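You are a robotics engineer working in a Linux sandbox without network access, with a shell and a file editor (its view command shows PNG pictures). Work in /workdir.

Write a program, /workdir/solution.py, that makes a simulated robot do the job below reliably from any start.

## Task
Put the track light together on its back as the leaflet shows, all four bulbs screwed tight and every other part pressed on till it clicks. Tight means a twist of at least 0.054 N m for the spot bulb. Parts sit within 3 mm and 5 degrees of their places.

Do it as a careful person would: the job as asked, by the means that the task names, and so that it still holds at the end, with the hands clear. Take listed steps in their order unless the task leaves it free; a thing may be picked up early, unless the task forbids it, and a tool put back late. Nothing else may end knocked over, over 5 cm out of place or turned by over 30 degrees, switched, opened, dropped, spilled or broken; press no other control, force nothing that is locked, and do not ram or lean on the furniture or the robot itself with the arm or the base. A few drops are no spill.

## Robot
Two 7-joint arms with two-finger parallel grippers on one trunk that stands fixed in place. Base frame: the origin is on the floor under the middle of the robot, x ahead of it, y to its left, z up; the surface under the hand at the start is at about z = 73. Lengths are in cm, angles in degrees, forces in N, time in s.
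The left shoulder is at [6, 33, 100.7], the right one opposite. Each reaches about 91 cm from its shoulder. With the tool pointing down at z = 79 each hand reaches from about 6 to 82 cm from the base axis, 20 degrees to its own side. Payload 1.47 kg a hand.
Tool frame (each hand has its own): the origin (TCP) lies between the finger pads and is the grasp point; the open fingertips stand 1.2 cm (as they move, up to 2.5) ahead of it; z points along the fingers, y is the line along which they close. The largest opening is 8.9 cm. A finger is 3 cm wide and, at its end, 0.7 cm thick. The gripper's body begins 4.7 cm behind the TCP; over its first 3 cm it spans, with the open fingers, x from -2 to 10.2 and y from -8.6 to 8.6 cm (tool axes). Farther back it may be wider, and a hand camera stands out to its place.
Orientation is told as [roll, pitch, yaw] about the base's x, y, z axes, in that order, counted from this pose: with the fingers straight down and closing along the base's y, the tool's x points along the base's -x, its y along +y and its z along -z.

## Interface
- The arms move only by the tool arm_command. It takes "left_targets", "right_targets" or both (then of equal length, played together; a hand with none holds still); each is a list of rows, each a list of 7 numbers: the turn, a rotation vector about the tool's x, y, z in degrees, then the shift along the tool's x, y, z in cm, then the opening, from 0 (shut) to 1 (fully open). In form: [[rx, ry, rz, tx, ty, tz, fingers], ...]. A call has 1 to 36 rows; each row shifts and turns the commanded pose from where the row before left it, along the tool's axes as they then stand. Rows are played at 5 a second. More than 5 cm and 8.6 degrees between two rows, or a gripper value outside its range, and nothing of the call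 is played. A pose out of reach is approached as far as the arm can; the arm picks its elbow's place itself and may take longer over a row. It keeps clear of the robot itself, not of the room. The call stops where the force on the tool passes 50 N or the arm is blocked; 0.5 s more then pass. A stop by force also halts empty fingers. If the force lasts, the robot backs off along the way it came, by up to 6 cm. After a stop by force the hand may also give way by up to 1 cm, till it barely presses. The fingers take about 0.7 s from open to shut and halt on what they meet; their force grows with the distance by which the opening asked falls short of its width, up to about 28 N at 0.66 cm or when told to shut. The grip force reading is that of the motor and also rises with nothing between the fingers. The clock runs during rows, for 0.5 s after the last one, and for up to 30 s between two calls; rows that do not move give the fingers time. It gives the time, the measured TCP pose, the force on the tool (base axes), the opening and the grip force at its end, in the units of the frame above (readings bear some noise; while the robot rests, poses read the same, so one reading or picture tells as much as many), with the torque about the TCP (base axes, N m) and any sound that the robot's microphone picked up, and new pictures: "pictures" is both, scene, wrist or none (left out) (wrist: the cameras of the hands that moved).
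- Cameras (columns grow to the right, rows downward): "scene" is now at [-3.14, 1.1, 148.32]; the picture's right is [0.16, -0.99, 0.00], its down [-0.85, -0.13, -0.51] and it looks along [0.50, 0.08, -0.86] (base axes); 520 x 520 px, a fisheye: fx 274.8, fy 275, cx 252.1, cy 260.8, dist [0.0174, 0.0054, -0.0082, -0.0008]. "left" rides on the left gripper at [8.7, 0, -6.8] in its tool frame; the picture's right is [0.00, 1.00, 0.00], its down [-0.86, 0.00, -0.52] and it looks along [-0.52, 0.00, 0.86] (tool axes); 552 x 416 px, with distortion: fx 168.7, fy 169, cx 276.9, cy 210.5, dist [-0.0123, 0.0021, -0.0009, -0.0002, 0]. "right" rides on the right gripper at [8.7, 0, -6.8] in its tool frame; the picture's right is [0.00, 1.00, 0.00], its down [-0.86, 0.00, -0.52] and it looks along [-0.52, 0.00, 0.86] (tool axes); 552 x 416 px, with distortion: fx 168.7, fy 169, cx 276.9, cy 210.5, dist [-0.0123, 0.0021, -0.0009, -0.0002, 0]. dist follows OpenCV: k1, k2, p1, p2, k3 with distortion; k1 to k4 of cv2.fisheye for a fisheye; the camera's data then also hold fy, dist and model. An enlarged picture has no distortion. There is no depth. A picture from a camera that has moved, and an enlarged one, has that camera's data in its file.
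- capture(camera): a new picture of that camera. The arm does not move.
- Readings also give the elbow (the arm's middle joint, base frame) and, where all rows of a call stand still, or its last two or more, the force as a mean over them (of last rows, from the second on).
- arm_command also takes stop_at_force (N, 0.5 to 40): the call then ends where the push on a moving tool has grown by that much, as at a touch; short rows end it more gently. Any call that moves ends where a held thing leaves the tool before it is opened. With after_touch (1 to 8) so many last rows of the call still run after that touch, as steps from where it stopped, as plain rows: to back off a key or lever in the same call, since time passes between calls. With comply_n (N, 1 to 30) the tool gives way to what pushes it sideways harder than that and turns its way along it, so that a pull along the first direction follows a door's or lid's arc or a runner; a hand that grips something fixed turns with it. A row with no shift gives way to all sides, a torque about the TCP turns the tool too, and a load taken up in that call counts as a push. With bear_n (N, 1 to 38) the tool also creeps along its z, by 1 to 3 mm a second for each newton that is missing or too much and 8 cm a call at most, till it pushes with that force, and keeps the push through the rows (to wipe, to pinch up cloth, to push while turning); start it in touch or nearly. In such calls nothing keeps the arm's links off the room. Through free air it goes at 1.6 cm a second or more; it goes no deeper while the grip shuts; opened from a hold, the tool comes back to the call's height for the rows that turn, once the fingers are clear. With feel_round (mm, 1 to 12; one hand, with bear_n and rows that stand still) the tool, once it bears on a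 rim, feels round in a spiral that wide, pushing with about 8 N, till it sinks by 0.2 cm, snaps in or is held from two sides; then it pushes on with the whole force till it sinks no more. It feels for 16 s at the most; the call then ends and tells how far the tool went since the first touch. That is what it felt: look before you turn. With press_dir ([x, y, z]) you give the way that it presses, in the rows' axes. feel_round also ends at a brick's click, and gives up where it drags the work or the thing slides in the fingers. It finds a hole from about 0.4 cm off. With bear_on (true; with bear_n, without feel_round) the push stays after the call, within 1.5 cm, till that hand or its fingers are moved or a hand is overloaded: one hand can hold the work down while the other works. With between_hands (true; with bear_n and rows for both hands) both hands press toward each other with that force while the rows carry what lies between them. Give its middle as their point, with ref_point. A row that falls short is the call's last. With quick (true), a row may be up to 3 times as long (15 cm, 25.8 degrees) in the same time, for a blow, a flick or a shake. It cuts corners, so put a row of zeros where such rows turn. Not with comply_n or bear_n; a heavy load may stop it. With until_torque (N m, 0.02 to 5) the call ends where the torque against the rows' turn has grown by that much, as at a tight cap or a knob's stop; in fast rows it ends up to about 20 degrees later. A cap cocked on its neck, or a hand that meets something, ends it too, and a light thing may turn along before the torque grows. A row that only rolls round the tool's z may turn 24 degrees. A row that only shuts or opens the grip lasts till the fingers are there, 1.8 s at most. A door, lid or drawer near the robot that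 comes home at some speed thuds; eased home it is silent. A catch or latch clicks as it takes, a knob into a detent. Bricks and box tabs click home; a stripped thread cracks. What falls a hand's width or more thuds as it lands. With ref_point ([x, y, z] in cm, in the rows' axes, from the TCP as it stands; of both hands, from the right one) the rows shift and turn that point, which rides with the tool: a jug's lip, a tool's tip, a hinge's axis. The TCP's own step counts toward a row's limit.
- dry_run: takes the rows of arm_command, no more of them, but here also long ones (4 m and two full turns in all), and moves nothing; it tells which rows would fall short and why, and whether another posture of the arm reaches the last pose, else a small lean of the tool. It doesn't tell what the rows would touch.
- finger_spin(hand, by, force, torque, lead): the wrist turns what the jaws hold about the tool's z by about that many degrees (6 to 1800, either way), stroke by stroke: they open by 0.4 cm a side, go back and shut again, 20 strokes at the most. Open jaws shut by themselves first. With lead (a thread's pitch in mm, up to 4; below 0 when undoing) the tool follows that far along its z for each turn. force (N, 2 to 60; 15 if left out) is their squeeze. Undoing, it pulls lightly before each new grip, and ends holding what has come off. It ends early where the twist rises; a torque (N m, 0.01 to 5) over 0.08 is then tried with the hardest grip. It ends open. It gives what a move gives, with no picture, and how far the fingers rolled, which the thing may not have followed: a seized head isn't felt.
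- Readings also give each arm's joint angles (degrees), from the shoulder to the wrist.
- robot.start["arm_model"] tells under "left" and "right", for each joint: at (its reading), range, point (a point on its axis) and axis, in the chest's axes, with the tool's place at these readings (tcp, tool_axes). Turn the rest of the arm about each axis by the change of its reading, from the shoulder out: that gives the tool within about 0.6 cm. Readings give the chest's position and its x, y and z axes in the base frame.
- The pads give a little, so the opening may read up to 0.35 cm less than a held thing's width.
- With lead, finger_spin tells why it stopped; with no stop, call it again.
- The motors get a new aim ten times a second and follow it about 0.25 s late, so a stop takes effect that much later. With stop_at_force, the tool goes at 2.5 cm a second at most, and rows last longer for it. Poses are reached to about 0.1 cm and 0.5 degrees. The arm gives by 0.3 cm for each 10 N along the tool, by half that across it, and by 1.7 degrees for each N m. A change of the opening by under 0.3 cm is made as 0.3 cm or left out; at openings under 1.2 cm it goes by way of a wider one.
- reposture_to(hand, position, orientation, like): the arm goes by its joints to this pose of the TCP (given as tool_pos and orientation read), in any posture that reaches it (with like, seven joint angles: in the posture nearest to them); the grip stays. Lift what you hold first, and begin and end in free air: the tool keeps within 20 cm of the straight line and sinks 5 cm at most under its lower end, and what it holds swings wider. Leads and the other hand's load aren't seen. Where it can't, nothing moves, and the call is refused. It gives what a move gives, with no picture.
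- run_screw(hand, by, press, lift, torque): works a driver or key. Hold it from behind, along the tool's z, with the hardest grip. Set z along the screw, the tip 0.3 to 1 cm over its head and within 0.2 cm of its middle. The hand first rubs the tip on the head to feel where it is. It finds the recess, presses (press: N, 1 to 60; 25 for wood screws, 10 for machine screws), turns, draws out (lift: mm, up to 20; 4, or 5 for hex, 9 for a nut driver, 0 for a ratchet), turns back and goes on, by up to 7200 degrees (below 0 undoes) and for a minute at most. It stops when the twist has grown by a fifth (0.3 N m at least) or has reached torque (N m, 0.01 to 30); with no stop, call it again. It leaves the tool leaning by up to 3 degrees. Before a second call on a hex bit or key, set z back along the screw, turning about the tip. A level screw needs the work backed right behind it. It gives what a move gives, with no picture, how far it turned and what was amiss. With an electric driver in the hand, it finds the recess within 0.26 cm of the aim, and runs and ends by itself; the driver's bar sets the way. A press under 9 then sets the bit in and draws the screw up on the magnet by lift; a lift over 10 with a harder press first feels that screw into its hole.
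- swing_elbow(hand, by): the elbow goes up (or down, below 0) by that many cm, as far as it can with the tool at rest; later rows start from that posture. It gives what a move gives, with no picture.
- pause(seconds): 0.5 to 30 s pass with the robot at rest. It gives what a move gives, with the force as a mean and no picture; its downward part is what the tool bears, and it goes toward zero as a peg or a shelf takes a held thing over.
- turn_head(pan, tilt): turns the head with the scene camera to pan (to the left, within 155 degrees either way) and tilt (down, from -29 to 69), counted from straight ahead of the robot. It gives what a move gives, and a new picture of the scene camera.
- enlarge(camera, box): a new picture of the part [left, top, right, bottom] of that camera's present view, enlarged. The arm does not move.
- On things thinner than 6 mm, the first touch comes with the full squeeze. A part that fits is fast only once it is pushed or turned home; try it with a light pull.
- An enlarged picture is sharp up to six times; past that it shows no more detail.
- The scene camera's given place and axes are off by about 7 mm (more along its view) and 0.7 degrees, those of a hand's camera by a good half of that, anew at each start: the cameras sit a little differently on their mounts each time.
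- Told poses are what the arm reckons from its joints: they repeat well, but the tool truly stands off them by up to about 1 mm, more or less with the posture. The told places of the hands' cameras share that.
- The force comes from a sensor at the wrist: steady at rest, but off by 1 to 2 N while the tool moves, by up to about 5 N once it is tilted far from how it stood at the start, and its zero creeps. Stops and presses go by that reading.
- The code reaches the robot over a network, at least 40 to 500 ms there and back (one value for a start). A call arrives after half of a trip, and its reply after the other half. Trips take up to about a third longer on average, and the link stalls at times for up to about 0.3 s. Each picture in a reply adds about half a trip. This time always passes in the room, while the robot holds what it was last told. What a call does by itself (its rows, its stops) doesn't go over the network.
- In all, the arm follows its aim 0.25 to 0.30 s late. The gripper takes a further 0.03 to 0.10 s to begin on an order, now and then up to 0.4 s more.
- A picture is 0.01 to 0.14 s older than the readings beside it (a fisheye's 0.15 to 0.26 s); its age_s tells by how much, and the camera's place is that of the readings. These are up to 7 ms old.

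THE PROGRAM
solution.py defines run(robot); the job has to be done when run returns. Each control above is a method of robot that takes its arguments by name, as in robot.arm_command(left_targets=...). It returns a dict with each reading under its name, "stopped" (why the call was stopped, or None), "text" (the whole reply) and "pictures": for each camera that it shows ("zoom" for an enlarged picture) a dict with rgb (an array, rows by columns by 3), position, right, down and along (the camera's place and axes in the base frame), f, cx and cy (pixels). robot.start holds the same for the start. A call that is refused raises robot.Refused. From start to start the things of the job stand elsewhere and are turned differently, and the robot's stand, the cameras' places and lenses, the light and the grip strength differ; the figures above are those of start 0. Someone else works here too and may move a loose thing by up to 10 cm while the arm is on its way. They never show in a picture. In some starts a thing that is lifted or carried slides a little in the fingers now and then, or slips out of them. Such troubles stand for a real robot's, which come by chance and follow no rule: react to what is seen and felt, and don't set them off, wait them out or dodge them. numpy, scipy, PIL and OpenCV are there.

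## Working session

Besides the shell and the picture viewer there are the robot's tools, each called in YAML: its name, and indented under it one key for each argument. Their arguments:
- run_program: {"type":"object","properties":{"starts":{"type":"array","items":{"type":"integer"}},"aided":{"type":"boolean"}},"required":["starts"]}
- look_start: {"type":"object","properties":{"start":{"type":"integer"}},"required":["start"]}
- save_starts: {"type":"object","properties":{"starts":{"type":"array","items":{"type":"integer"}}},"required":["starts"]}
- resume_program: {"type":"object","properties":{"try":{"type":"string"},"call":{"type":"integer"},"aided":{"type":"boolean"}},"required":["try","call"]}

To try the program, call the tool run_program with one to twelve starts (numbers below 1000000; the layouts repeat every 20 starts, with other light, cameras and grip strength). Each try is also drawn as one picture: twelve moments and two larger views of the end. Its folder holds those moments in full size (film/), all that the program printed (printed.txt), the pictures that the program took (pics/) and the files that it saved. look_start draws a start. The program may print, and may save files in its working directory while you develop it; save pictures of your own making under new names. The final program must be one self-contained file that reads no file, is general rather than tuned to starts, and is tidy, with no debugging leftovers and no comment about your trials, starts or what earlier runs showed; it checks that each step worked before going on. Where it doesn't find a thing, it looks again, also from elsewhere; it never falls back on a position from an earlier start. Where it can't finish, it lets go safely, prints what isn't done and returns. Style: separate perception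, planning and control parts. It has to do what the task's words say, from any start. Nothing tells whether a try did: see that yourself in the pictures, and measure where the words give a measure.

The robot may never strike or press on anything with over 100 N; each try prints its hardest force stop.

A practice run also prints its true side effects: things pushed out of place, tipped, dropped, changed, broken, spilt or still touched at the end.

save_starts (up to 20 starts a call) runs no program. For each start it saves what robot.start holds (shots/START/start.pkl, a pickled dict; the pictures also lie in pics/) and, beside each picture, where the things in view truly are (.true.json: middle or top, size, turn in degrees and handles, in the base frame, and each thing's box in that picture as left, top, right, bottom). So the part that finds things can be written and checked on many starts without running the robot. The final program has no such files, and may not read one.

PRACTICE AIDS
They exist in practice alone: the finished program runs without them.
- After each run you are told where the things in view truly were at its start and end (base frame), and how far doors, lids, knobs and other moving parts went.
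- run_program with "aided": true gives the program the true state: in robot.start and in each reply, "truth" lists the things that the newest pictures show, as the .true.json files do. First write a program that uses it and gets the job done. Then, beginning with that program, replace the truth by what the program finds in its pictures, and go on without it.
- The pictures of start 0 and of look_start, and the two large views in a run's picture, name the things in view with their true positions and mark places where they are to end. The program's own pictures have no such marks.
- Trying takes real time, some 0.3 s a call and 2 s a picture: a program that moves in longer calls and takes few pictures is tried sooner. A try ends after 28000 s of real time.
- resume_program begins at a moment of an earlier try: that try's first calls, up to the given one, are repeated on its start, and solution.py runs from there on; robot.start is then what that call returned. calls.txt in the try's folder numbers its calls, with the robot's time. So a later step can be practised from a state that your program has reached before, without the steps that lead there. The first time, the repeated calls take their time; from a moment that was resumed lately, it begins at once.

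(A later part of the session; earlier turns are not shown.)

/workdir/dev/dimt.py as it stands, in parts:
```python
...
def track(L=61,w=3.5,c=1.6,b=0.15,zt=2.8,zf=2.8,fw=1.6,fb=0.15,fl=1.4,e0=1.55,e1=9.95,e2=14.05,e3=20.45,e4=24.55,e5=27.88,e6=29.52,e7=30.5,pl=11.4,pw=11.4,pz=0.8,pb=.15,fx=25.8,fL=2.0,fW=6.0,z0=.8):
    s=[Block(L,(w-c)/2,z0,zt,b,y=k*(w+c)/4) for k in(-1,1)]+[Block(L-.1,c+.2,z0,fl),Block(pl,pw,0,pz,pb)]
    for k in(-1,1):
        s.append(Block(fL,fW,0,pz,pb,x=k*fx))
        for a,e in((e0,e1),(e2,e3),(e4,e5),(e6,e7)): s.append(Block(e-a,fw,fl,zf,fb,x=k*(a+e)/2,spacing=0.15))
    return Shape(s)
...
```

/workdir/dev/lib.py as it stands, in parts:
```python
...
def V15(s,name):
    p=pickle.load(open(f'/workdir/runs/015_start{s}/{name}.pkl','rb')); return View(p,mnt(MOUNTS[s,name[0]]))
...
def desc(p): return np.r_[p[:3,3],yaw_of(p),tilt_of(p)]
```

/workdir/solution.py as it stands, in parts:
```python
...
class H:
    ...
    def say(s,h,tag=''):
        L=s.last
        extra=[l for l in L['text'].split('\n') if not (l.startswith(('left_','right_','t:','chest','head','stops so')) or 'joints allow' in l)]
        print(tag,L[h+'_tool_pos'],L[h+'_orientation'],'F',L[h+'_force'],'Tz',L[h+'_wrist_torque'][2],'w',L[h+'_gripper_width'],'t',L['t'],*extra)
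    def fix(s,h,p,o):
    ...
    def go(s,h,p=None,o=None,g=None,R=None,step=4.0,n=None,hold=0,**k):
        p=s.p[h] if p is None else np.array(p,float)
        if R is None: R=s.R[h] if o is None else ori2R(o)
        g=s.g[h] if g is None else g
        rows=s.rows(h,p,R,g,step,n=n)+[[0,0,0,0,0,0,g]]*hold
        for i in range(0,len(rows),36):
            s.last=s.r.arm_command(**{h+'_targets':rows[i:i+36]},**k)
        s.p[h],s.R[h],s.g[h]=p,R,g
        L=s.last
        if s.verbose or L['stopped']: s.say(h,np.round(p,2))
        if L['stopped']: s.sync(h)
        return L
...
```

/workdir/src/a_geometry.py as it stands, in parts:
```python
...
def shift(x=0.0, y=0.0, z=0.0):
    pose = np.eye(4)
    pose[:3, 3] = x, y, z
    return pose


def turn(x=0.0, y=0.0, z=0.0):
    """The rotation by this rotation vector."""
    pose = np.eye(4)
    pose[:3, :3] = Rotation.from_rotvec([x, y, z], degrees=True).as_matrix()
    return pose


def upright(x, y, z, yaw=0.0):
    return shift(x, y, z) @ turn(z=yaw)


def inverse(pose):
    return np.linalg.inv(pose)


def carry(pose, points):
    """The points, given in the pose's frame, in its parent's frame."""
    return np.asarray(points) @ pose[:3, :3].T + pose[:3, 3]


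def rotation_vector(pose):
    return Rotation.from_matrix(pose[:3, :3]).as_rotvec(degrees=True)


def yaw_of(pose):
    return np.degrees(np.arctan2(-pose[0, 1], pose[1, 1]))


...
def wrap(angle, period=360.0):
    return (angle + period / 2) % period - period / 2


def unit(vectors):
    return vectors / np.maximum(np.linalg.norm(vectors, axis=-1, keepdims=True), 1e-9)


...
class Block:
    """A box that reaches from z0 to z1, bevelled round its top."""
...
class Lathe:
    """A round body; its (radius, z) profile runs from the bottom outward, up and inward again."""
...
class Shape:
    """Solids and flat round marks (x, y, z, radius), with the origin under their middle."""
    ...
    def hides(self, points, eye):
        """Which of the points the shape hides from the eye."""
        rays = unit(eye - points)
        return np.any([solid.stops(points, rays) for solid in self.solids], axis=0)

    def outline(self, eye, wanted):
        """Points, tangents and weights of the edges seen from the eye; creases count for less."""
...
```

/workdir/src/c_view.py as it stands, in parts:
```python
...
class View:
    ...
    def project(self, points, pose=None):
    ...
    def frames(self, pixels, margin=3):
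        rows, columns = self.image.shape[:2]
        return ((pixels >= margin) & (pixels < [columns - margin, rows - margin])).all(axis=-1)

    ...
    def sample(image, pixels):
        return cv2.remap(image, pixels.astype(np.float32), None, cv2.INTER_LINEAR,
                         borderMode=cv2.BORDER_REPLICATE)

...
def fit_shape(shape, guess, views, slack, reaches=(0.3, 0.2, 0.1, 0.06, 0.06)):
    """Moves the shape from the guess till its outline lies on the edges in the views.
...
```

View /tmp/m.png

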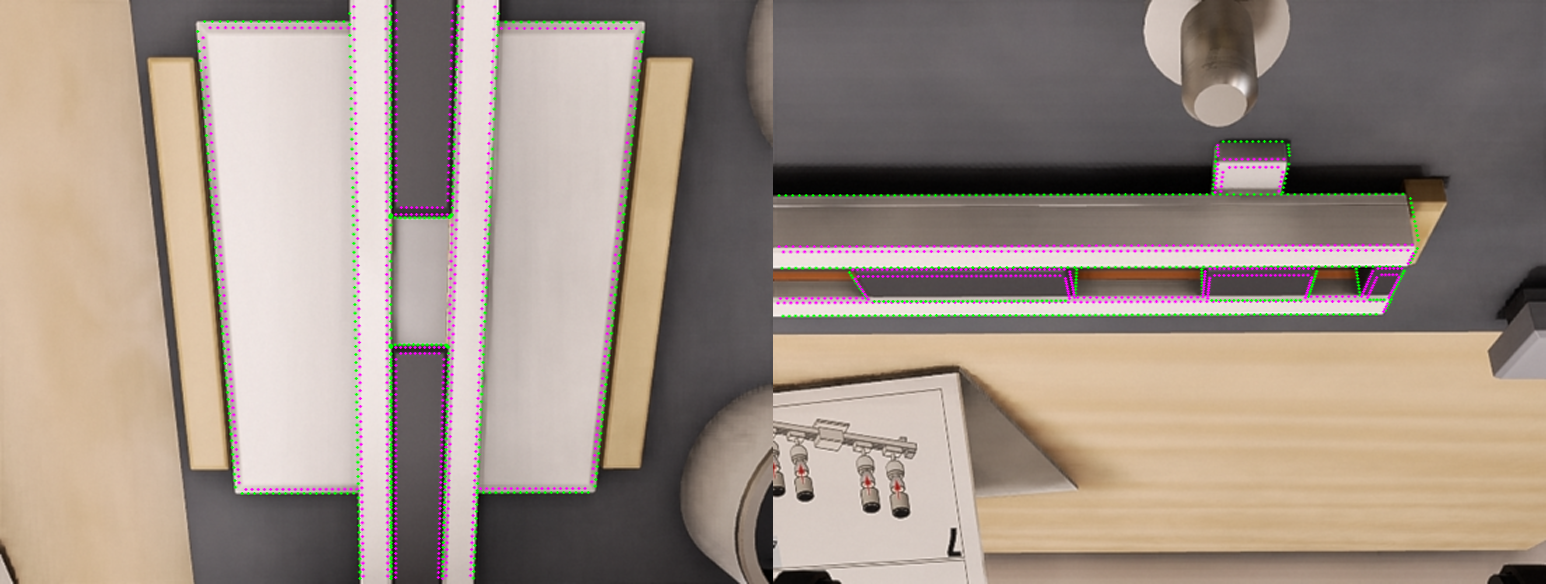

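```bash
cd /workdir; cat > src/b_catalogue.py <<'E'


# ==================================================================================================
# Catalogue: the parts' shapes, and where on the track they belong
# ==================================================================================================

@dataclass(frozen=True, eq=False)
class Kind:
    """A sort of part.  Its frame lies under its middle as it stands, with x along the track."""
    name: str
    shape: Shape
    size: tuple                 # length, width and height
    face: float                 # height of the face by which it is known from above
    period: float               # turn after which it looks the same; 0 if any does
    tone: tuple = (0, 99)       # least and most brightness of that face, over the mat's
    tone_at: float = 0.0        # how far from the axis that is judged
    tips: float = 0.0           # height of the fingertips when it is held
    places: tuple = ()          # its places along the track
    rise: float = 0.0           # height of its foot over the track's, once home
    entry: float = 0.0          # how far above home it meets the part that takes it
    catch: float = 0.0          # how far above home it first resists when it goes in rightly
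    press_span: float = 0.0     # opening with which the fingertips press on its face

    @property
    def round(self):
        return self.period < 180

    @property
    def radius(self):
        return self.size[1] / 2 if self.round else np.hypot(*self.size[:2]) / 2


def track_shape():
    solids = [Block(60.9, 1.8, 0.8, 1.4), Block(11.4, 11.4, 0, 0.8, 0.15, spacing=0.3)]
    for side in (-1, 1):
        solids += [Block(61, 0.95, 0.8, 2.8, 0.15, y=side * 1.275, spacing=0.3),
                   Block(2, 6, 0, 0.8, 0.15, x=side * 25.85)]
        solids += [Block(end - start, 1.6, 1.4, 2.8, 0.15, x=side * (start + end) / 2, spacing=0.15)
                   for start, end in ((1.5, 10), (14, 20.5), (24.5, 27.9), (29.5, 30.5))]
    return Shape(solids)


LAMP_PLACES = (-22.5, 22.5, -12.0, 12.0)

TRACK = Kind("track", track_shape(), (61, 3.5, 2.8), 2.8, 180)
STOP = Kind(
    "end stop", Shape([Block(2.6, 3.5, 1.4, 2.8, 0.2), Block(1.4, 1.5, 0, 1.5)]),
    (2.6, 3.5, 2.8), 2.8, 180, tone=(0.9, 2.4), tone_at=0.6,
    tips=1.55, places=(-28.7, 28.7), rise=1.4, entry=1.4, catch=0.7)
CONNECTOR = Kind(
    "power connector", Shape([Block(4.4, 3.2, 1.4, 2.7, 0.2), Block(2.8, 1.5, 0, 1.5)],
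                             [(x, 0, 2.75, 0.3) for x in (-1.2, 0, 1.2)]),
    (4.4, 3.2, 2.75), 2.72, 180, tone=(0.1, 1.2), tone_at=0.8,
    tips=1.5, places=(0.0,), rise=1.4, entry=1.4, catch=0.95)
COVER = Kind(
    "cover", Shape([Block(8.5, 5.6, 3.8, 4.2, 0.3)]
                   + [Block(8.5, 1.0, 0, 3.85, y=y) for y in (-2.3, 2.3)]),
    (8.5, 5.6, 4.2), 4.0, 180, tone=(1.5, 99), tone_at=1.8,
    tips=2.2, places=(0.0,), rise=0.8, entry=3.3, catch=0.7)
ADAPTER = Kind(
    "adapter", Shape([Block(5.6, 3.2, 1.4, 3.4, 0.2), Block(3.8, 1.5, 0, 1.5),
                      Lathe([(0, 3.3), (0.6, 3.3), (0.6, 6), (1, 6), (1, 6.6), (0.5, 6.6),
                             (0.5, 7.8), (0.34, 8), (0, 8)], spacing=0.12)]),
    (5.6, 3.2, 8.0), 3.3, 180, tone=(1.5, 99), tone_at=1.2,
    tips=1.7, places=LAMP_PLACES, rise=1.4, entry=1.4, catch=0.95, press_span=2.3)
HOLDER = Kind(
    "holder", Shape([Lathe([(0, 0), (2, 0), (2.8, 1.17), (2.8, 3.8), (2.3, 3.8), (2.3, 4.8),
                            (1.54, 4.8), (1.34, 4.6), (1.34, 2.4), (0, 2.4)])]),
    (5.6, 5.6, 4.8), 4.8, 0, tone=(1.2, 99), tone_at=1.9,
    tips=1.8, places=LAMP_PLACES, rise=8.0, entry=1.4, catch=1.1, press_span=3.0)
BULB = Kind(
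    "bulb", Shape([Lathe([(0, 0), (1.3, 0), (1.3, 2.6), (1.9, 4.18), (2.3, 5.35), (2.3, 6.97),
                          (2.05, 7.1), (0, 7.1)])],
                  [(0, 0, 7.1, 0.41)] + [(1.06 * np.cos(a), 1.06 * np.sin(a), 7.1, 0.41)
                                         for a in np.radians(range(0, 360, 60))]),
    (4.6, 4.6, 7.1), 7.1, 60, tone=(1.3, 99), tone_at=1.7,
    tips=5.2, places=LAMP_PLACES, rise=10.15, entry=2.65, catch=1.0)
SHADE = Kind(
    "shade", Shape([Lathe([(2.5, 0), (2.9, 0), (2.9, 5.7), (2.8, 5.8), (2.5, 5.8)])]),
    (5.8, 5.8, 5.8), 5.8, 0, tone=(0, 1.0), tone_at=1.8,
    tips=3.2, places=LAMP_PLACES, rise=11.8, entry=5.45, catch=0.7, press_span=4.6)

LEAFLET_ORDER = (STOP, CONNECTOR, COVER, ADAPTER, HOLDER, BULB, SHADE)
GOES_ON = {STOP: TRACK, CONNECTOR: TRACK, COVER: CONNECTOR, ADAPTER: TRACK,
           HOLDER: ADAPTER, BULB: HOLDER, SHADE: BULB}
E
cat > src/d_detect.py <<'E'


class Plane:
    """The views laid flat onto a level plane, where edges that lie at its height coincide."""

    def __init__(self, views, z, middle, half, grain):
        self.grain = grain
        self.xs, self.ys = (np.arange(m - h, m + h, grain) for m, h in zip(middle, half))
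        grid = np.stack(np.meshgrid(self.xs, self.ys, [z], indexing="ij"), -1)[:, :, 0]
        total, count = 0, 0
        for view in views:
            pixels = view.project(grid)
            flat = view.sample(view.image, pixels)
            dy, dx = (cv2.Sobel(flat, -1, *d, scale=1 / 8) for d in ((1, 0), (0, 1)))
            energy = (dx * dx + dy * dy).sum(axis=-1) + 5.0 ** 2
            seen = view.frames(pixels)
            total += np.array([(dx * dx - dy * dy).sum(-1), 2 * (dx * dy).sum(-1)]) * seen / energy
            count += seen
        self.directions = (total / np.maximum(count, 1)).astype(np.float32)

    def agreement(self, points, tangents):
        """How well the drawing's lines lie on the edges, with its middle at each cell."""
        cells = np.round(points[:, :2] / self.grain).astype(int)
        half = np.abs(cells).max(axis=0)
        angles = 2 * np.arctan2(tangents[:, 1], tangents[:, 0])
        score = 0
        for channel, wave in zip(self.directions, (np.cos, np.sin)):
            kernel = np.zeros(2 * half + 1, np.float32)
            np.add.at(kernel, tuple((cells + half).T), -wave(angles) / len(cells))
            score += cv2.filter2D(channel, -1, kernel, borderType=cv2.BORDER_CONSTANT)
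        return score

    def best_places(self, points, tangents, yaws, apart, count):
        """The best (score, x, y, yaw) for the drawing, each some way apart from the others."""
        best = np.full(self.directions.shape[1:], -1, np.float32)
        best_yaw = np.zeros_like(best)
        for yaw in yaws:
            score = self.agreement(carry(turn(z=yaw), points), carry(turn(z=yaw), tangents))
            best_yaw[score > best] = yaw
            best = np.maximum(best, score)
        places = []
        for _ in range(count):
            row, column = np.unravel_index(np.argmax(best), best.shape)
            places.append((best[row, column], self.xs[row], self.ys[column], best_yaw[row, column]))
            cv2.circle(best, (int(column), int(row)), int(apart / self.grain), -1, -1)
        return places


def face_drawing(kind):
    """Points and tangents of the level edges of the kind's face."""
    points, tangents, weights = kind.shape.outline(300 * UP, lambda p: abs(p[:, 2] - kind.face) < 0.3)
    level = np.abs(tangents[:, 2]) < 0.1
    return points[level], tangents[level]
E
cat > dev/t_det.py <<'E'
exec(open('/workdir/dev/lib.py').read())
TRUE={BULB:[(45.5,y) for y in(35.2,26.2,-22.8,-31.8)],HOLDER:[(45.5,y) for y in(16.9,7.5,-4.1,-13.5)],SHADE:[(54.5,y) for y in(35.2,7.2,-3.8,-31.8)],ADAPTER:[(54.5,y) for y in(25.7,16.7,-13.3,-22.3)],CONNECTOR:[(63,39.2)],STOP:[(70.8,39.2),(70.8,-35.8)],COVER:[(63.5,-36.6)],TRACK:[(66,1.7)]}
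for s in(0,14):
    vs=[V15(s,f'{n}_s{k}z') for n in'lr' for k in(0,1)]
    for k in(TRACK,)+LEAFLET_ORDER:
        t=time.time(); g=0.25 if k is TRACK else 0.125
        pl=Plane(vs,74.72+k.face,(57,0),(32,56),g); P,T=face_drawing(k)
        step=np.degrees(0.4/k.radius); yaws=np.arange(0,max(k.period,1),step)
        c=pl.best_places(P,T,yaws,k.size[1]/2,len(TRUE[k])+3); t=time.time()-t
        out=[]
        for sc,x,y,yaw in c:
            f=fit_shape(k.shape,upright(x,y,74.72,yaw),vs,[.3,.3,.02,.01,.01,3],(0.4,.25,.15))
            ok=min(np.hypot(x-a,y-b) for a,b in TRUE[k])<0.5
            out.append('%s%.2f/%.2f%s'%('*' if ok else '',sc,f.match,'' if ok else '(%.0f,%.0f)'%(x,y)))
        print(s,k.name,len(yaws),'%.1fs'%t,*out)
E
python3 dev/t_det.py
```

```text
0 track 240 8.5s *0.88/0.73 0.78/0.60(66,-1) 0.78/0.58(66,4) 0.74/0.54(66,6)
0 end stop 18 2.4s *0.79/0.54 *0.75/0.51 0.70/0.38(54,15) 0.66/0.43(54,-12) 0.66/0.48(54,-24)
0 power connector 22 2.0s *0.73/0.63 0.58/0.43(54,-13) 0.54/0.45(62,5) 0.54/0.30(62,-2)
0 cover 40 5.3s *0.91/0.73 0.61/0.57(68,-0) 0.60/0.49(68,4) 0.60/0.36(61,3)
0 adapter 26 2.2s *0.85/0.75 *0.84/0.76 *0.78/0.68 *0.78/0.74 0.69/0.41(62,5) 0.68/0.37(62,-1) 0.60/0.30(69,5)
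0 holder 1 1.2s *0.97/0.95 *0.96/0.93 *0.95/0.93 *0.95/0.93 0.57/0.61(54,7) 0.56/0.43(55,-5) 0.47/0.29(54,35)
0 bulb 7 1.9s *0.88/0.73 *0.86/0.70 *0.85/0.67 *0.80/0.59 0.48/0.43(46,-4) 0.47/0.36(46,8) 0.47/0.45(55,7)
0 shade 1 1.3s *0.99/0.80 *0.99/0.83 *0.90/0.88 *0.88/0.82 0.80/0.39(46,-5) 0.76/0.37(46,8) 0.75/0.33(46,-13)
14 track 240 7.0s *0.88/0.71 0.76/0.56(66,4) 0.76/0.59(66,-1) 0.72/0.53(66,6)
14 end stop 18 2.6s *0.81/0.59 *0.79/0.60 0.69/0.45(54,15) 0.65/0.43(54,-24) 0.63/0.46(54,-20)
14 power connector 22 1.9s *0.74/0.64 0.56/0.42(54,-12) 0.54/0.30(54,16) 0.53/0.51(62,5)
14 cover 40 4.1s *0.83/0.75 0.61/0.51(68,3) 0.61/0.31(69,12) 0.60/0.36(61,3)
14 adapter 26 2.2s *0.85/0.76 *0.83/0.69 *0.76/0.71 *0.75/0.73 0.69/0.38(62,5) 0.63/0.24(69,4) 0.59/0.25(65,-26)
14 holder 1 0.7s *0.97/0.91 *0.96/0.91 *0.93/0.90 *0.90/0.79 0.63/0.60(54,7) 0.56/0.35(54,-4) 0.46/0.23(54,35)
14 bulb 7 1.0s *0.88/0.77 *0.87/0.69 *0.87/0.62 *0.82/0.62 0.50/0.39(55,7) 0.48/0.37(46,7) 0.46/0.37(46,-13)
14 shade 1 0.5s *0.99/0.81 *0.93/0.84 *0.92/0.88 *0.90/0.86 0.80/0.42(46,8) 0.77/0.45(46,-4) 0.76/0.41(46,-13)
```

```bash
cd /workdir; cat > dev/t_hand.py <<'E'
exec(open('/workdir/dev/lib.py').read())
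K=dict(bulb=BULB,holder=HOLDER,adapter=ADAPTER,shade=SHADE,conn=CONNECTOR,stop=STOP,cover=COVER)
PL=dict(bulb=(45.5,26.2),holder=(45.5,16.9),adapter=(54.5,25.7),shade=(54.5,35.2),conn=(63,39.2),stop=(70.8,39.2),cover=(63.5,-36.6))
rng=np.random.default_rng(0)
for n,name in [('l',k) for k in K if k!='cover']+[('r','cover'),('r','stop')]:
    k=K[name]; xy=PL[name] if (n,name)!=('r','stop') else (70.8,-35.8); out=[]
    for s in (0,5,9,14):
        if s==0 and name=='holder': continue
        g=V15(s,f'{n}_{name}_g'); h=V15(s,f'{n}_{name}_h')
        ref=fit_shape(k.shape,upright(*xy,74.72,-90),[g,h],[.3,.3,.3,.01,.01,2])
        E=[]
        for i in range(4):
            guess=ref.pose@shift(*rng.normal(0,[.07,.03,.1]))@turn(*rng.normal(0,[.2,1,.3]))
            f=fit_shape(k.shape,guess,[g],[.3,.1,.3,.7,2,1]); d=inverse(ref.pose)@f.pose; E.append(np.r_[d[:3,3],rotation_vector(d)[1],f.match])
        E=np.array(E); print(n,name,s,'refz %.2f'%ref.pose[2,3],'mean',E.mean(0).round(2),'sd',E.std(0)[:4].round(2))
for s in (0,5,9,14):
  for n,sg in(('l',1),('r',-1)):
    vs=[V15(s,f'{n}_t{k}') for k in range(4)]; ref=fit_shape(TRACK.shape,upright(66,1.7,74.72,-90),vs,[.3,.3,.3,.01,.1,1]); o=[]
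    for v,off in zip(vs,(28.7,22.5,12,0)):
        f=fit_shape(TRACK.shape,upright(66,1.7,74.72,-90),[v],[.3,.3,.15,.01,.03,.3]); p=[-sg*off,0,2.8]
        o.append((carry(f.pose,p)-carry(ref.pose,p)).round(2)); 
    print(s,n,desc(ref.pose),*o,round(f.match,2))
E
python3 dev/t_hand.py
```

```text
l bulb 0 refz 74.76 mean [ 0.01 -0.    0.02  0.15  0.77] sd [0.02 0.01 0.   0.09]
l bulb 5 refz 74.77 mean [0.   0.01 0.01 0.14 0.75] sd [0.02 0.01 0.   0.11]
l bulb 9 refz 74.75 mean [ 0.02 -0.01  0.02  0.08  0.79] sd [0.01 0.01 0.   0.06]
l bulb 14 refz 74.84 mean [0.03 0.01 0.02 0.01 0.76] sd [0.02 0.01 0.01 0.08]
l holder 5 refz 74.73 mean [-0.   -0.    0.   -0.03  0.9 ] sd [0.   0.   0.   0.03]
l holder 9 refz 74.69 mean [0.01 0.   0.01 0.06 0.89] sd [0.   0.   0.   0.05]
l holder 14 refz 74.79 mean [-0.02  0.   -0.01 -0.16  0.89] sd [0.   0.   0.   0.03]
l adapter 0 refz 74.71 mean [-0.01  0.   -0.02 -0.23  0.9 ] sd [0.   0.   0.   0.11]
l adapter 5 refz 74.72 mean [-0.02 -0.02 -0.01 -0.04  0.91] sd [0.   0.   0.   0.04]
l adapter 9 refz 74.68 mean [ 0.    0.   -0.   -0.05  0.91] sd [0.01 0.01 0.01 0.19]
l adapter 14 refz 74.79 mean [-0.    0.   -0.01 -0.11  0.91] sd [0.   0.   0.   0.11]
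l shade 0 refz 74.68 mean [ 0.05  0.   -0.12 -0.79  0.81] sd [0.05 0.   0.07 1.05]
l shade 5 refz 74.73 mean [ 0.03 -0.   -0.04 -0.62  0.92] sd [0.03 0.   0.07 0.6 ]
l shade 9 refz 74.68 mean [ 0.03 -0.01  0.01 -0.19  0.97] sd [0.   0.   0.   0.01]
l shade 14 refz 74.80 mean [ 0.02  0.01 -0.09 -0.    0.81] sd [0.01 0.   0.1  0.46]
l conn 0 refz 74.71 mean [-0.07  0.01 -0.03 -0.13  0.83] sd [0.02 0.   0.   0.45]
l conn 5 refz 74.72 mean [-0.03 -0.01 -0.04 -0.39  0.82] sd [0.02 0.01 0.01 0.4 ]
l conn 9 refz 74.69 mean [-0.07  0.02 -0.02  0.59  0.84] sd [0.02 0.01 0.   0.41]
l conn 14 refz 74.88 mean [-0.06  0.03 -0.08 -0.39  0.82] sd [0.02 0.   0.02 0.56]
l stop 0 refz 74.73 mean [-0.03  0.02 -0.05 -0.78  0.83] sd [0.08 0.01 0.02 1.47]
l stop 5 refz 74.69 mean [-0.02 -0.05 -0.02 -0.03  0.88] sd [0.02 0.01 0.01 0.29]
l stop 9 refz 74.68 mean [-0.02  0.01 -0.11  0.54  0.78] sd [0.08 0.02 0.13 0.36]
l stop 14 refz 74.80 mean [-0.05  0.   -0.03  0.17  0.89] sd [0.01 0.   0.   0.31]
r cover 0 refz 74.72 mean [ 0.    0.01 -0.    0.51  0.85] sd [0.   0.   0.   0.01]
r cover 5 refz 74.85 mean [-0.07 -0.01  0.02 -0.43  0.81] sd [0.06 0.   0.01 0.64]
r cover 9 refz 74.64 mean [-0.06 -0.02  0.   -0.02  0.8 ] sd [0.05 0.01 0.01 0.78]
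r cover 14 refz 74.82 mean [-0.02 -0.    0.01  0.18  0.85] sd [0.   0.01 0.   0.01]
r stop 0 refz 74.80 mean [ 0.1   0.01 -0.06 -0.21  0.85] sd [0.02 0.   0.01 0.49]
r stop 5 refz 74.87 mean [ 0.02  0.01 -0.01  0.18  0.87] sd [0.02 0.   0.   0.32]
r stop 9 refz 74.66 mean [ 0.02 -0.01 -0.02  0.29  0.86] sd [0.01 0.   0.   0.2 ]
r stop 14 refz 74.83 mean [ 0.02 -0.01 -0.01 -0.31  0.93] sd [0.02 0.   0.01 0.47]
0 l [ 65.995   1.7    74.683 -89.945   0.006] [ 0.   -0.03  0.07] [0.   0.04 0.09] [-0.01 -0.04  0.05] [ 0.    0.01 -0.01] 0.85
0 r [ 66.067   1.778  74.764 -90.038   0.059] [ 0.01 -0.    0.02] [-0.02 -0.06  0.03] [ 0.01  0.02 -0.01] [-0.    0.   -0.02] 0.86
5 l [ 65.919   1.706  74.691 -89.995   0.003] [-0.02 -0.03  0.08] [0.01 0.02 0.09] [ 0.02 -0.04  0.05] [-0.  0. -0.] 0.86
5 r [ 66.002   1.763  74.833 -89.92    0.013] [-0.    0.01  0.02] [ 0.03 -0.03  0.05] [-0.03 -0.01 -0.03] [0.01 0.01 0.02] 0.87
9 l [ 65.991   1.863  74.653 -89.912   0.035] [-0.   -0.03  0.08] [-0.    0.01  0.07] [ 0.04 -0.04  0.06] [-0.    0.01 -0.01] 0.87
9 r [ 65.863   1.805  74.636 -89.89    0.022] [-0.01  0.02  0.07] [ 0.03 -0.03  0.1 ] [-0.01  0.02  0.09] [0.   0.01 0.  ] 0.85
14 l [ 65.965   1.588  74.833 -90.079   0.028] [ 0.   -0.01  0.  ] [0.01 0.   0.02] [-0.01  0.02 -0.09] [ 0.    0.02 -0.02] 0.87
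14 r [ 66.064   1.845  74.839 -90.013   0.033] [ 0.01 -0.01  0.  ] [-0.01 -0.03  0.01] [-0.01 -0.02 -0.04] [ 0.    0.01 -0.01] 0.86
```

```bash
cd /workdir; ls runs/015_start5/pics | head -8; cat runs/015_start5/pics/$(ls runs/015_start5/pics | grep zoom.json | head -1); echo; df -h . | tail -1; du -sh runs; head -12 runs/015_start5/calls.txt; grep -h -o "stopped.*" runs/*/printed.txt | sed 's/row [0-9]*/row N/' | cut -c1-200 | sort | uniq -c | sort -rn | head -20; grep -h -o "heard.*" runs/*/printed.txt | cut -c1-80| sort | uniq -c
```

```text
000_left.json
000_left.png
000_right.json
000_right.png
000_scene.json
000_scene.png
004_left.json
004_left.png
{"position": [56.94, 9.32, 108.77], "right": [-1.0, -0.0001, 0.0026], "down": [0.0013, 0.8566, 0.5159], "along": [-0.0023, 0.516, -0.8566], "f": 254.7, "cx": 277.0, "cy": 321.6, "age_s": 0.025}
/dev/vda        252G  1.9G   80G   3% /
491M	runs
1 5.7 s reposture_to
2 7.8 s reposture_to
3 9.7 s arm_command
4 10.0 s enlarge
5 12.2 s arm_command
6 12.4 s enlarge
7 14.4 s arm_command
8 14.7 s enlarge
9 16.7 s arm_command
10 16.9 s enlarge
11 19.9 s arm_command
12 20.1 s enlarge
     22 stopped in row N (left hand): the force on the tool changed by as much as was asked; the commanded pose now lies on the row's line, as far along as the tool got
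      9 stopped: the jaws are shut, and hold nothing
      4 stopped: the twist at the wrist rose to the torque asked for
      4 stopped in row N (left hand): the held thing left the tool; the commanded pose is now the measured one
      3 stopped: the grip shut on nothing
      1 stopped', 'text', 'taken', 'pictures']
      1 stopped in row N (right hand): the force on the tool changed by as much as was asked; the commanded pose now lies on the row's line, as far along as the tool got
      1 stopped in row N (right hand): the arm was blocked (forearm on something outside); the commanded pose is now the measured one t 4.3
      1 stopped in row N (left hand): the torque grew by the amount asked; the commanded pose is now the measured one
     16 heard: snap
```

```bash
cd /workdir; cat > src/c_view.py <<'E'


# ==================================================================================================
# Perception
# ==================================================================================================

def told_place(picture):
    pose = shift(*picture["position"])
    pose[:3, :3] = Rotation.from_matrix(
        np.c_[picture["right"], picture["down"], picture["along"]]).as_matrix()
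    return pose


def project(lens, camera, points):
    """The pixels of the points, for a picture's lens at the camera pose."""
    local = carry(inverse(camera), points)
    x, y = np.moveaxis(np.clip(local[..., :2] / np.maximum(local[..., 2:], 1e-3), -3, 3), -1, 0)
    k1, k2, p1, p2, k3 = lens.get("dist", np.zeros(5))
    r = x * x + y * y
    radial = 1 + r * (k1 + r * (k2 + r * k3))
    u = x * radial + 2 * p1 * x * y + p2 * (r + 2 * x * x)
    v = y * radial + 2 * p2 * x * y + p1 * (r + 2 * y * y)
    return np.stack([lens["cx"] + lens["f"] * u, lens["cy"] + lens.get("fy", lens["f"]) * v], -1)


def sample(image, pixels):
    return cv2.remap(image, pixels.astype(np.float32), None, cv2.INTER_LINEAR,
                     borderMode=cv2.BORDER_REPLICATE)


def slopes_of(image):
    """The image's slopes along its columns' and its rows' numbers."""
    return [cv2.Sobel(image, -1, *order, scale=1 / 8) for order in ((1, 0), (0, 1))]


class View:
    """A hand camera's picture.

    `mount` is how the camera truly sits against its told place.  `blockers` are pairs of a shape
    and its pose that may hide what is looked for.
    """

    def __init__(self, picture, mount, blockers=()):
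        self.picture = picture
        self.told = told_place(picture)
        self.pose = self.told @ mount
        self.blockers = list(blockers)
        self.image = cv2.GaussianBlur(picture["rgb"].astype(np.float32), (0, 0), 0.7)
        self.slopes = slopes_of(self.image)

    def project(self, points):
        return project(self.picture, self.pose, points)

    def frames(self, pixels):
        rows, columns = self.image.shape[:2]
        return ((pixels >= 3) & (pixels < [columns - 3, rows - 3])).all(axis=-1)

    def sees(self, points):
        seen = self.frames(self.project(points))
        for shape, pose in self.blockers:
            back = inverse(pose)
            seen[seen] = ~shape.hides(carry(back, points[seen]), carry(back, self.pose[:3, 3]))
        return seen

    def outline(self, shape, pose):
        eye = carry(inverse(pose), self.pose[:3, 3])
        return shape.outline(eye, lambda points: self.sees(carry(pose, points)))

    def nearest_edges(self, points, tangents, reach):
        """Looks across each modelled edge, by `reach` cm, for the edge in the picture.

        Gives the offsets in cm, how clear each find is (0 to 1), the direction in which each
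        offset is counted, and the pixels to a cm.
        """
        pixels = self.project(points)
        change = np.stack([self.project(points + 0.01 * axis) - pixels for axis in np.eye(3)], -1)
        along = unit(np.einsum("nij,nj->ni", change, tangents))
        across = along[:, ::-1] * [1, -1]
        gain = np.einsum("ni,nij->nj", across, change) / 0.01
        scale = np.maximum(np.linalg.norm(gain, axis=1), 1e-3)
        span = np.maximum(reach * scale, 1.5)
        steps = np.linspace(-1, 1, 2 * int(np.clip(1.5 * np.median(span), 4, 30)) + 1)
        probes = pixels[:, None] + (span[:, None] * steps)[..., None] * across[:, None]
        slope = np.stack([sum(sample(s, probes + k * along[:, None]) for k in (-1.5, 0, 1.5))
                          for s in self.slopes], -1) / 3
        strength = np.linalg.norm(np.einsum("nsci,ni->nsc", slope, across), axis=-1)
        aslant = np.linalg.norm(np.einsum("nsci,ni->nsc", slope, along), axis=-1)
        before, middle, after = strength[:, :-2], strength[:, 1:-1], strength[:, 2:]
        peaks = (middle > before) & (middle >= after) & (aslant[:, 1:-1] < 0.45 * middle)
        clear = peaks * middle ** 2 / (middle ** 2 + 4.0 ** 2)
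        best = np.argmax(clear * middle ** 0.25 * np.exp(-2 * steps[1:-1] ** 2), axis=1)
        pick = np.arange(len(points)), best
        bend = np.minimum(before[pick] - 2 * middle[pick] + after[pick], -1e-6)
        between = np.clip((before[pick] - after[pick]) / (2 * bend), -0.5, 0.5)
        offsets = (steps[1:-1][best] + between * (steps[1] - steps[0])) * span / scale
        return offsets, clear[pick], gain / scale[:, None], scale


@dataclass
class Fit:
    pose: np.ndarray
    match: float        # the share of the outline that is found in the pictures


def fit_shape(shape, guess, views, slack, pivot=(0, 0, 0), start=np.zeros(6), reach=0.3):
    """Moves the shape from the guess till its outline lies on the edges in the views.

    Moves are six numbers: shifts along and turns about the shape's axes through the pivot.  `slack`
    is the size of move to expect, `start` the move from which the search sets out.
    """
    def moved(move):
        return guess @ shift(*pivot) @ shift(*move[:3]) @ turn(*move[3:]) @ inverse(shift(*pivot))

    stiffness = np.maximum(slack, 1e-4) ** -2.0
    move, match = np.array(start, float), 0.0
    for reach in np.r_[np.geomspace(reach, 0.07, 4), 0.07]:
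        pose, found = moved(move), []
        for view in views:
            points, tangents, weight = view.outline(shape, pose)
            if len(points):
                offset, clear, way, scale = view.nearest_edges(
                    carry(pose, points), tangents @ pose[:3, :3].T, reach)
                way = way @ pose[:3, :3]
                found.append(np.c_[way, np.radians(np.cross(points - pivot, way)),
                                   offset, weight, clear, 1 / scale])
        if sum(map(len, found)) < 20:
            return Fit(guess, 0.0)
        found = np.vstack(found)
        rows, (offsets, weights, clear, pixel) = found[:, :6], found[:, 6:].T
        step = np.zeros(6)
        for _ in range(6):
            misses = (offsets - rows @ step) / np.maximum(0.35 * reach, 0.7 * pixel)
            trust = weights * clear / (1 + misses ** 2) ** 2 / 0.08 ** 2
            step = np.linalg.solve(rows.T * trust @ rows + np.diag(stiffness),
                                   rows.T * trust @ offsets - move * stiffness)
        move += step
        misses = (offsets - rows @ step) / np.maximum(0.025, 0.7 * pixel)
        match = (weights * clear) @ np.exp(-misses ** 2 / 2) / weights.sum()
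    return Fit(moved(move), float(match - 0.003 * stiffness @ move ** 2))


def best_of(fits):
    return max(fits, key=lambda fit: fit.match)
E
cat > src/d_detect.py <<'E'


class Plane:
    """The views laid flat onto a level plane, where the edges that lie at its height coincide."""

    def __init__(self, views, z, middle, half, grain):
        self.grain = grain
        self.xs, self.ys = (np.arange(m - h, m + h, grain) for m, h in zip(middle, half))
        grid = np.stack(np.meshgrid(self.xs, self.ys, [z], indexing="ij"), -1)[:, :, 0]
        total, count = 0, 0
        for view in views:
            pixels = view.project(grid)
            dy, dx = slopes_of(sample(view.image, pixels))
            xx, xy, yy = (np.einsum("ijc,ijc->ij", *pair) for pair in ((dx, dx), (dx, dy), (dy, dy)))
            seen = view.frames(pixels)
            total += np.array([xx - yy, 2 * xy]) * seen / (xx + yy + 5.0 ** 2)
            count += seen
        self.directions = (total / np.maximum(count, 1)).astype(np.float32)

    def agreement(self, points, tangents):
        """How well a drawing's lines lie on the edges, with its middle at each cell."""
        cells = np.round(points[:, :2] / self.grain).astype(int)
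        half = np.abs(cells).max(axis=0)
        angles = 2 * np.arctan2(tangents[:, 1], tangents[:, 0])
        score = 0
        for channel, wave in zip(self.directions, (np.cos, np.sin)):
            kernel = np.zeros(2 * half + 1, np.float32)
            np.add.at(kernel, tuple((cells + half).T), -wave(angles) / len(cells))
            score += cv2.filter2D(channel, -1, kernel, borderType=cv2.BORDER_CONSTANT)
        return score

    def best_places(self, points, tangents, yaws, count, apart):
        """The best (x, y, yaw) for a drawing, each some way apart from the others."""
        best = np.full(self.directions.shape[1:], -1, np.float32)
        best_yaw = np.zeros_like(best)
        for yaw in yaws:
            score = self.agreement(carry(turn(z=yaw), points), carry(turn(z=yaw), tangents))
            best_yaw[score > best] = yaw
            best = np.maximum(best, score)
        places = []
        for _ in range(count):
            row, column = np.unravel_index(np.argmax(best), best.shape)
            places.append((self.xs[row], self.ys[column], best_yaw[row, column]))
            cv2.circle(best, (int(column), int(row)), int(apart / self.grain), -1, -1)
        return places


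def find_upright(kind, views, z, middle, half, count=1, yaws=None, z_slack=0.15):
    """The likeliest upright parts of the kind with their foot at about z in an area, best first."""
    grain = 0.3 if kind is TRACK else np.clip(max(half) / 80, 0.06, 0.14)
    points, tangents, _ = kind.shape.outline(300 * UP, lambda p: abs(p[:, 2] - kind.face) < 0.3)
    level = np.abs(tangents[:, 2]) < 0.1
    if yaws is None:
        yaws = np.arange(0, max(kind.period, 1), np.degrees((0.8 if kind is TRACK else 0.4) / kind.radius))
    plane = Plane(views, z + kind.face, middle, np.add(half, kind.radius * (kind is not TRACK)), grain)
    places = plane.best_places(points[level], tangents[level], yaws, count, kind.size[1] / 2)
    slack = [0.4, 0.4, z_slack, 0, 0, 5 if kind.period else 0]
    fits = [fit_shape(kind.shape, upright(x, y, z, yaw), views, slack, reach=3 * grain)
            for x, y, yaw in places]
    return sorted(fits, key=lambda fit: -fit.match)


def refine_standing(kind, guess, view, pivot=None, tilt=0.0, z_slack=0.15):
    """Fits a part that is known to within a few millimetres."""
    pivot = kind.face * UP if pivot is None else pivot
    yaw = 0.5 if kind is TRACK else 4 if kind.period else 0
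    starts = [(0, 0)] + list(product((-0.15, 0.15), repeat=2))
    return best_of(fit_shape(kind.shape, guess, [view], [0.3, 0.3, z_slack, tilt, tilt, yaw], pivot,
                             (x, y, 0, 0, 0, 0)) for x, y in starts)


def refine_held(kind, guess, view):
    """Fits a part between the pads, where it can only slide and pitch."""
    pivot, yaw = (kind.tips + 1) * UP, 10 if kind is BULB else 1 if kind.period else 0
    fit = best_of(fit_shape(kind.shape, guess, [view], [0.3, 0.15, 0.4, 0.7, 1.5, yaw], pivot,
                            (x, 0, z, 0, 0, 0), 0.2)
                  for x, z in product((-0.15, 0, 0.15), (0.1, -0.1, -0.35)))
    if fit.match < GOOD_MATCH:
        fit = best_of([fit] + [
            fit_shape(kind.shape, guess, [view], [1.0, 0.2, 1.5, 1.5, 12, yaw], pivot,
                      (x, 0, z, 0, pitch, 0), 0.4)
            for x, z, pitch in product((-0.5, 0, 0.5), (0, -0.5, -1.0, -1.5), (-12, 0, 12))])
    return fit


GOOD_MATCH = 0.6
LEAST_MATCH = 0.4


def solve_mount(sightings):
    """How a camera truly sits, from one fixed point as seen from several told places.

    Each sighting is the told place and the point in the camera's frame.  Gives the mount, the
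    point's place and the largest miss across a line of sight.
    """
    def mount_of(values):
        return shift(*values[:3]) @ turn(*values[3:6])

    def misses(values):
        across, along = [], []
        for told, seen in sightings:
            miss = carry(inverse(told @ mount_of(values)), values[6:]) - seen
            along.append(miss @ unit(seen))
            across.append(miss - along[-1] * unit(seen))
        return np.array(across), np.array(along)

    def residuals(values):
        across, along = misses(values)
        return np.r_[across.ravel() / 0.015, along / 0.1, values[:6] / 0.7]

    values = least_squares(residuals, np.r_[np.zeros(6), carry(*sightings[0])]).x
    return mount_of(values), values[6:], np.abs(misses(values)[0]).max()
E
cat > src/e_planning.py <<'E'


# ==================================================================================================
# Planning
# ==================================================================================================

DOWN = np.diag([-1.0, 1.0, -1.0, 1.0])      # the tool's axes with the fingers straight down
FULL_OPENING = 8.89
PALM = 4.7                                  # from the TCP back to the gripper's body
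PLAY = 1.6                                  # by how much the open fingers are wider than a part


def tips_ahead(opening):
    """How far the fingertips stand ahead of the TCP; they swing out as the fingers shut."""
    return np.sqrt(5.5 ** 2 - (3.55 - (FULL_OPENING - opening) / 2) ** 2) - 3.0


def gripper_shape(opening):
    tips = tips_ahead(opening)
    return Shape([Block(4.2, 12, -9, -PALM, spacing=9)]
                 + [Block(3, 1.4, -PALM, tips, y=side * (opening / 2 + 0.72), spacing=9)
                    for side in (-1, 1)])


def pointing_down(x, y, z, yaw):
    return upright(x, y, z, yaw) @ DOWN


def at_height(pose, z):
    return shift(z=z - pose[2, 3]) @ pose


def reach_left(side, tool):
    """By how many cm the arm on that side (1 left, -1 right) could reach past the tool pose."""
    flange = carry(tool, [0, 0, -24.7]) - [6, 33 * side, 100.7]
    along = flange @ tool[:3, 2]
    across = np.linalg.norm(flange - along * tool[:3, 2])
    return 64.8 - np.hypot(along, across - 7.6)


@dataclass(eq=False)
class Part:
    kind: Kind
    pose: np.ndarray
    place: float = None         # where along the track it is fast, once it is

    @property
    def corners(self):
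        length, width, height = self.kind.size
        return carry(self.pose, list(product((-length / 2, length / 2), (-width / 2, width / 2),
                                             (0, height))))

    @property
    def top(self):
        return self.corners[:, 2].max()

    def distance(self, points):
        """How far the points lie outside of its footprint."""
        local = carry(turn(z=-yaw_of(self.pose)), points - self.pose[:3, 3])[..., :2]
        if self.kind.round:
            return np.linalg.norm(local, axis=-1) - self.kind.radius
        out = np.abs(local) - np.array(self.kind.size[:2]) / 2
        return np.linalg.norm(np.maximum(out, 0), axis=-1) + np.minimum(out.max(axis=-1), 0)


@dataclass
class Scene:
    """What is known of the work: the mat's height, the track, and the parts."""
    mat: float = None
    track: Part = None
    parts: list = field(default_factory=list)

    def things(self, but=None):
        return [thing for thing in [self.track] + self.parts if thing not in (None, but)]

    def loose(self, kind):
        return [part for part in self.parts if part.kind is kind and part.place is None]

    def fitted(self, kind, place):
        if kind is TRACK:
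            return self.track
        return next((p for p in self.parts if p.kind is kind and p.place == place), None)

    def missing(self, kind):
        return len(kind.places) - sum(part.kind is kind for part in self.parts)

    def taken(self, part):
        """Whether something else is known to stand where the part seems to."""
        room = min(part.kind.size[:2]) / 2 - 0.5
        return any(thing.distance(part.pose[:3, 3]) < room for thing in self.things(part))

    def blockers(self, point, but=None):
        return [(thing.kind.shape, thing.pose) for thing in self.parts
                if thing is not but and thing.distance(point) < 8]

    def home(self, kind, place):
        """The pose of a part that is home at the place, going by the part that takes it."""
        base = self.fitted(GOES_ON[kind], place)
        x, y, z = carry(base.pose, [place if base is self.track else 0, 0, 0])
        return upright(x, y, z + kind.rise - base.kind.rise, yaw_of(self.track.pose))

    def travel_height(self, start, end, below, but=None):
        """The TCP's height for going from start to end, with fingers or load `below` under it."""
        line = np.linspace(start[:3, 3], end[:3, 3], 40)
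        height = self.mat + 4.5 + below
        for thing in self.things(but):
            # A loose part may have been shifted since it was last seen.
            distance = thing.distance(line).min() - 10 * (thing.place is None and thing is not self.track)
            if distance < 6:
                height = max(height, thing.top + 1.5 + below)
            elif distance < 13:
                height = max(height, thing.top + 1.5 - PALM)
        return height


def working_yaw(side, yaw):
    """Of the two tool yaws that close across something, the one with the camera toward the middle."""
    return 90 * side + wrap(yaw - 90 * side, 180)


def finger_room(scene, part, tool, opening):
    """How far the open fingers at the tool pose stay from all other things."""
    outside = opening / 2 + 0.9
    points = carry(tool, [(x, side * (outside + flare), tips_ahead(opening) - up)
                          for x, side in product((-1.5, 0, 1.5), (-1, 1))
                          for up, flare in ((0, -0.8), (0, 0), (2, 0.6), (4, 1.8))])
    return min(np.maximum(thing.distance(points), points[:, 2] - thing.top).min()
               for thing in scene.things(part))


def plan_grip(scene, side, part):
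    """The tool pose in which to take a standing part."""
    kind, (x, y, z) = part.kind, part.pose[:3, 3]
    z += kind.tips + tips_ahead(kind.size[1])
    if not kind.round:
        return pointing_down(x, y, z, working_yaw(side, yaw_of(part.pose)))
    yaw = working_yaw(side, yaw_of(scene.track.pose))
    grips = [pointing_down(x, y, z, yaw - side * extra) for extra in (0, 20, -20, 40, -40, 65, 90)]
    return max(grips, key=lambda grip: min(finger_room(scene, part, grip, kind.size[1] + PLAY), 0.5))


def plan_next(scene, kind, places, last_side):
    """The (side, part, place) to do next: an arm reaches both, outer places first, short ways."""
    options = []
    for side, part, place in product((1, -1), scene.loose(kind), places):
        home = scene.home(kind, place)
        tools = [pointing_down(*pose[:3, 3] + (kind.tips + 6) * UP, 0) for pose in (part.pose, home)]
        spare = min(reach_left(side, tool) for tool in tools)
        if spare > 0:
            cost = (gap(part.pose, home) - 2 * abs(place) - 0.5 * side * home[1, 3]
                    - min(spare, 8) + 60 * (side != last_side)
                    + 100 * (side * home[1, 3] < -6))
            options.append((cost, side, part, place))
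    return min(options, key=lambda option: option[0])[1:] if options else None


def parking_pose(side):
    return pointing_down(43, 30 * side, 105, 90 * side)


def survey_poses(side):
    return [pointing_down(57, y * side, 102, 90 * side) for y in (18, 36)]


def calibration_poses(side, point):
    """Tool poses that see the point from far and near, and turned about each axis."""
    poses = []
    for yaw, roll, pitch, seen_at in ((0, 0, 0, (3, 0, 19)), (0, 0, 0, (7, 0, 8)),
                                      (0, 20, 0, (2, 0, 10)), (70, 0, 0, (2, 0, 8)),
                                      (0, -20, 0, (2, 0, 10)), (-50, 0, 0, (2, 0, 8)),
                                      (0, 0, 20, (2, 0, 10)), (0, 0, -20, (2, 0, 10))):
        poses.append(pointing_down(*point, side * (90 + yaw)) @ turn(roll, pitch)
                     @ inverse(shift(*seen_at)))
    return poses
E
cat > src/f_control.py <<'E'


# ==================================================================================================
# Control
# ==================================================================================================

class Trouble(Exception):
    """A step didn't work out; the part is looked for anew and tried again."""


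class Slipped(Trouble):
    """The part has left the fingers."""


class Arm:
    """One arm with its gripper and camera.  `aim` is where its tool rests when nothing pushes it."""
    POSTURE = [11, -5, 0, 110, 0, 75, -79]      # elbow up and in the shoulder's plane
    MOST_ROWS = 36

    def __init__(self, robot, name):
        self.robot, self.name = robot, name
        self.side = 1 if name == "left" else -1
        self.reply = robot.start
        self.aim = self.pose
        self.opening = FULL_OPENING
        self.clicked = False
        self.lens = robot.start["pictures"][name]
        self.camera_in_tool = inverse(self.pose) @ told_place(self.lens)
        self.mount = np.eye(4)

    # Readings

    def read(self, what):
        return np.array(self.reply[f"{self.name}_{what}"], float)

    @property
    def pose(self):
        pose = shift(*self.read("tool_pos"))
        pose[:3, :3] = Rotation.from_euler("xyz", self.read("orientation"), degrees=True).as_matrix()
        return pose @ DOWN

    @property
    def width(self):
        return float(self.read("gripper_width"))

    def note(self, reply):
        """Takes in a reply, and tells why its call was stopped."""
        self.reply = reply
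        self.clicked |= any(line.startswith("heard") and ("snap" in line or "click" in line)
                            for line in reply["text"].splitlines())
        return reply["stopped"] or ""

    def view(self, box, blockers=()):
        picture = self.robot.enlarge(camera=self.name, box=[int(v) for v in box])["pictures"]["zoom"]
        view = View(picture, self.mount, blockers)
        view.blockers.append((gripper_shape(self.width), self.tool_in(view)))
        return view

    def view_of(self, points, margin, blockers=()):
        """An enlarged view that holds the points, with a margin in cm round them."""
        around = np.asarray(points)[:, None] + margin * np.vstack([np.eye(3), -np.eye(3)])
        pixels = project(self.lens, self.pose @ self.camera_in_tool @ self.mount, around.reshape(-1, 3))
        whole = np.array(self.lens["rgb"].shape[1::-1]) - 1.0
        size = whole * np.clip((np.ptp(pixels, axis=0) / whole).max(), 1 / 6, 1)
        corner = np.clip((pixels.min(axis=0) + pixels.max(axis=0) - size) / 2, 0, whole - size)
        return self.view(np.r_[corner, corner + size], blockers)

    def tool_in(self, view):
        """The tool's pose when the view was taken."""
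        return view.told @ inverse(self.camera_in_tool)

    # Free moves

    def still(self, count, opening=None):
        opening = self.opening if opening is None else opening
        return [[0.0] * 6 + [float(np.clip(opening / FULL_OPENING, 0, 1))]] * count

    def rows_between(self, start, goal, step):
        """Rows along the straight line, half as long at both ends."""
        rotation = rotation_vector(inverse(start) @ goal)
        way = goal[:3, 3] - start[:3, 3]
        count = np.ceil(max(np.linalg.norm(way) / step, np.linalg.norm(rotation) / 8.4, 1e-3))
        shares = np.ones(1) if count == 1 else np.r_[0.5, np.ones(int(count) - 1), 0.5] / count
        rows = []
        for share in shares:
            rows.append(np.r_[share * rotation, share * way @ start[:3, :3]].tolist() + self.still(1)[0][6:])
            start = start @ turn(*share * rotation)
        return rows

    def play(self, rows, **options):
        """Plays the rows, and tells why they were stopped."""
        for first in range(0, len(rows), self.MOST_ROWS):
            stopped = self.note(self.robot.arm_command(
                **{f"{self.name}_targets": rows[first:first + self.MOST_ROWS]}, **options))
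            if stopped:
                self.aim = self.pose
                if "left the tool" in stopped:
                    raise Slipped("it slipped out of the fingers")
                return stopped
        return ""

    def move(self, *goals, step=4.5, rest=2):
        """Goes through the poses in straight lines, and comes to rest at the last."""
        rows, start = [], self.aim
        for goal in goals:
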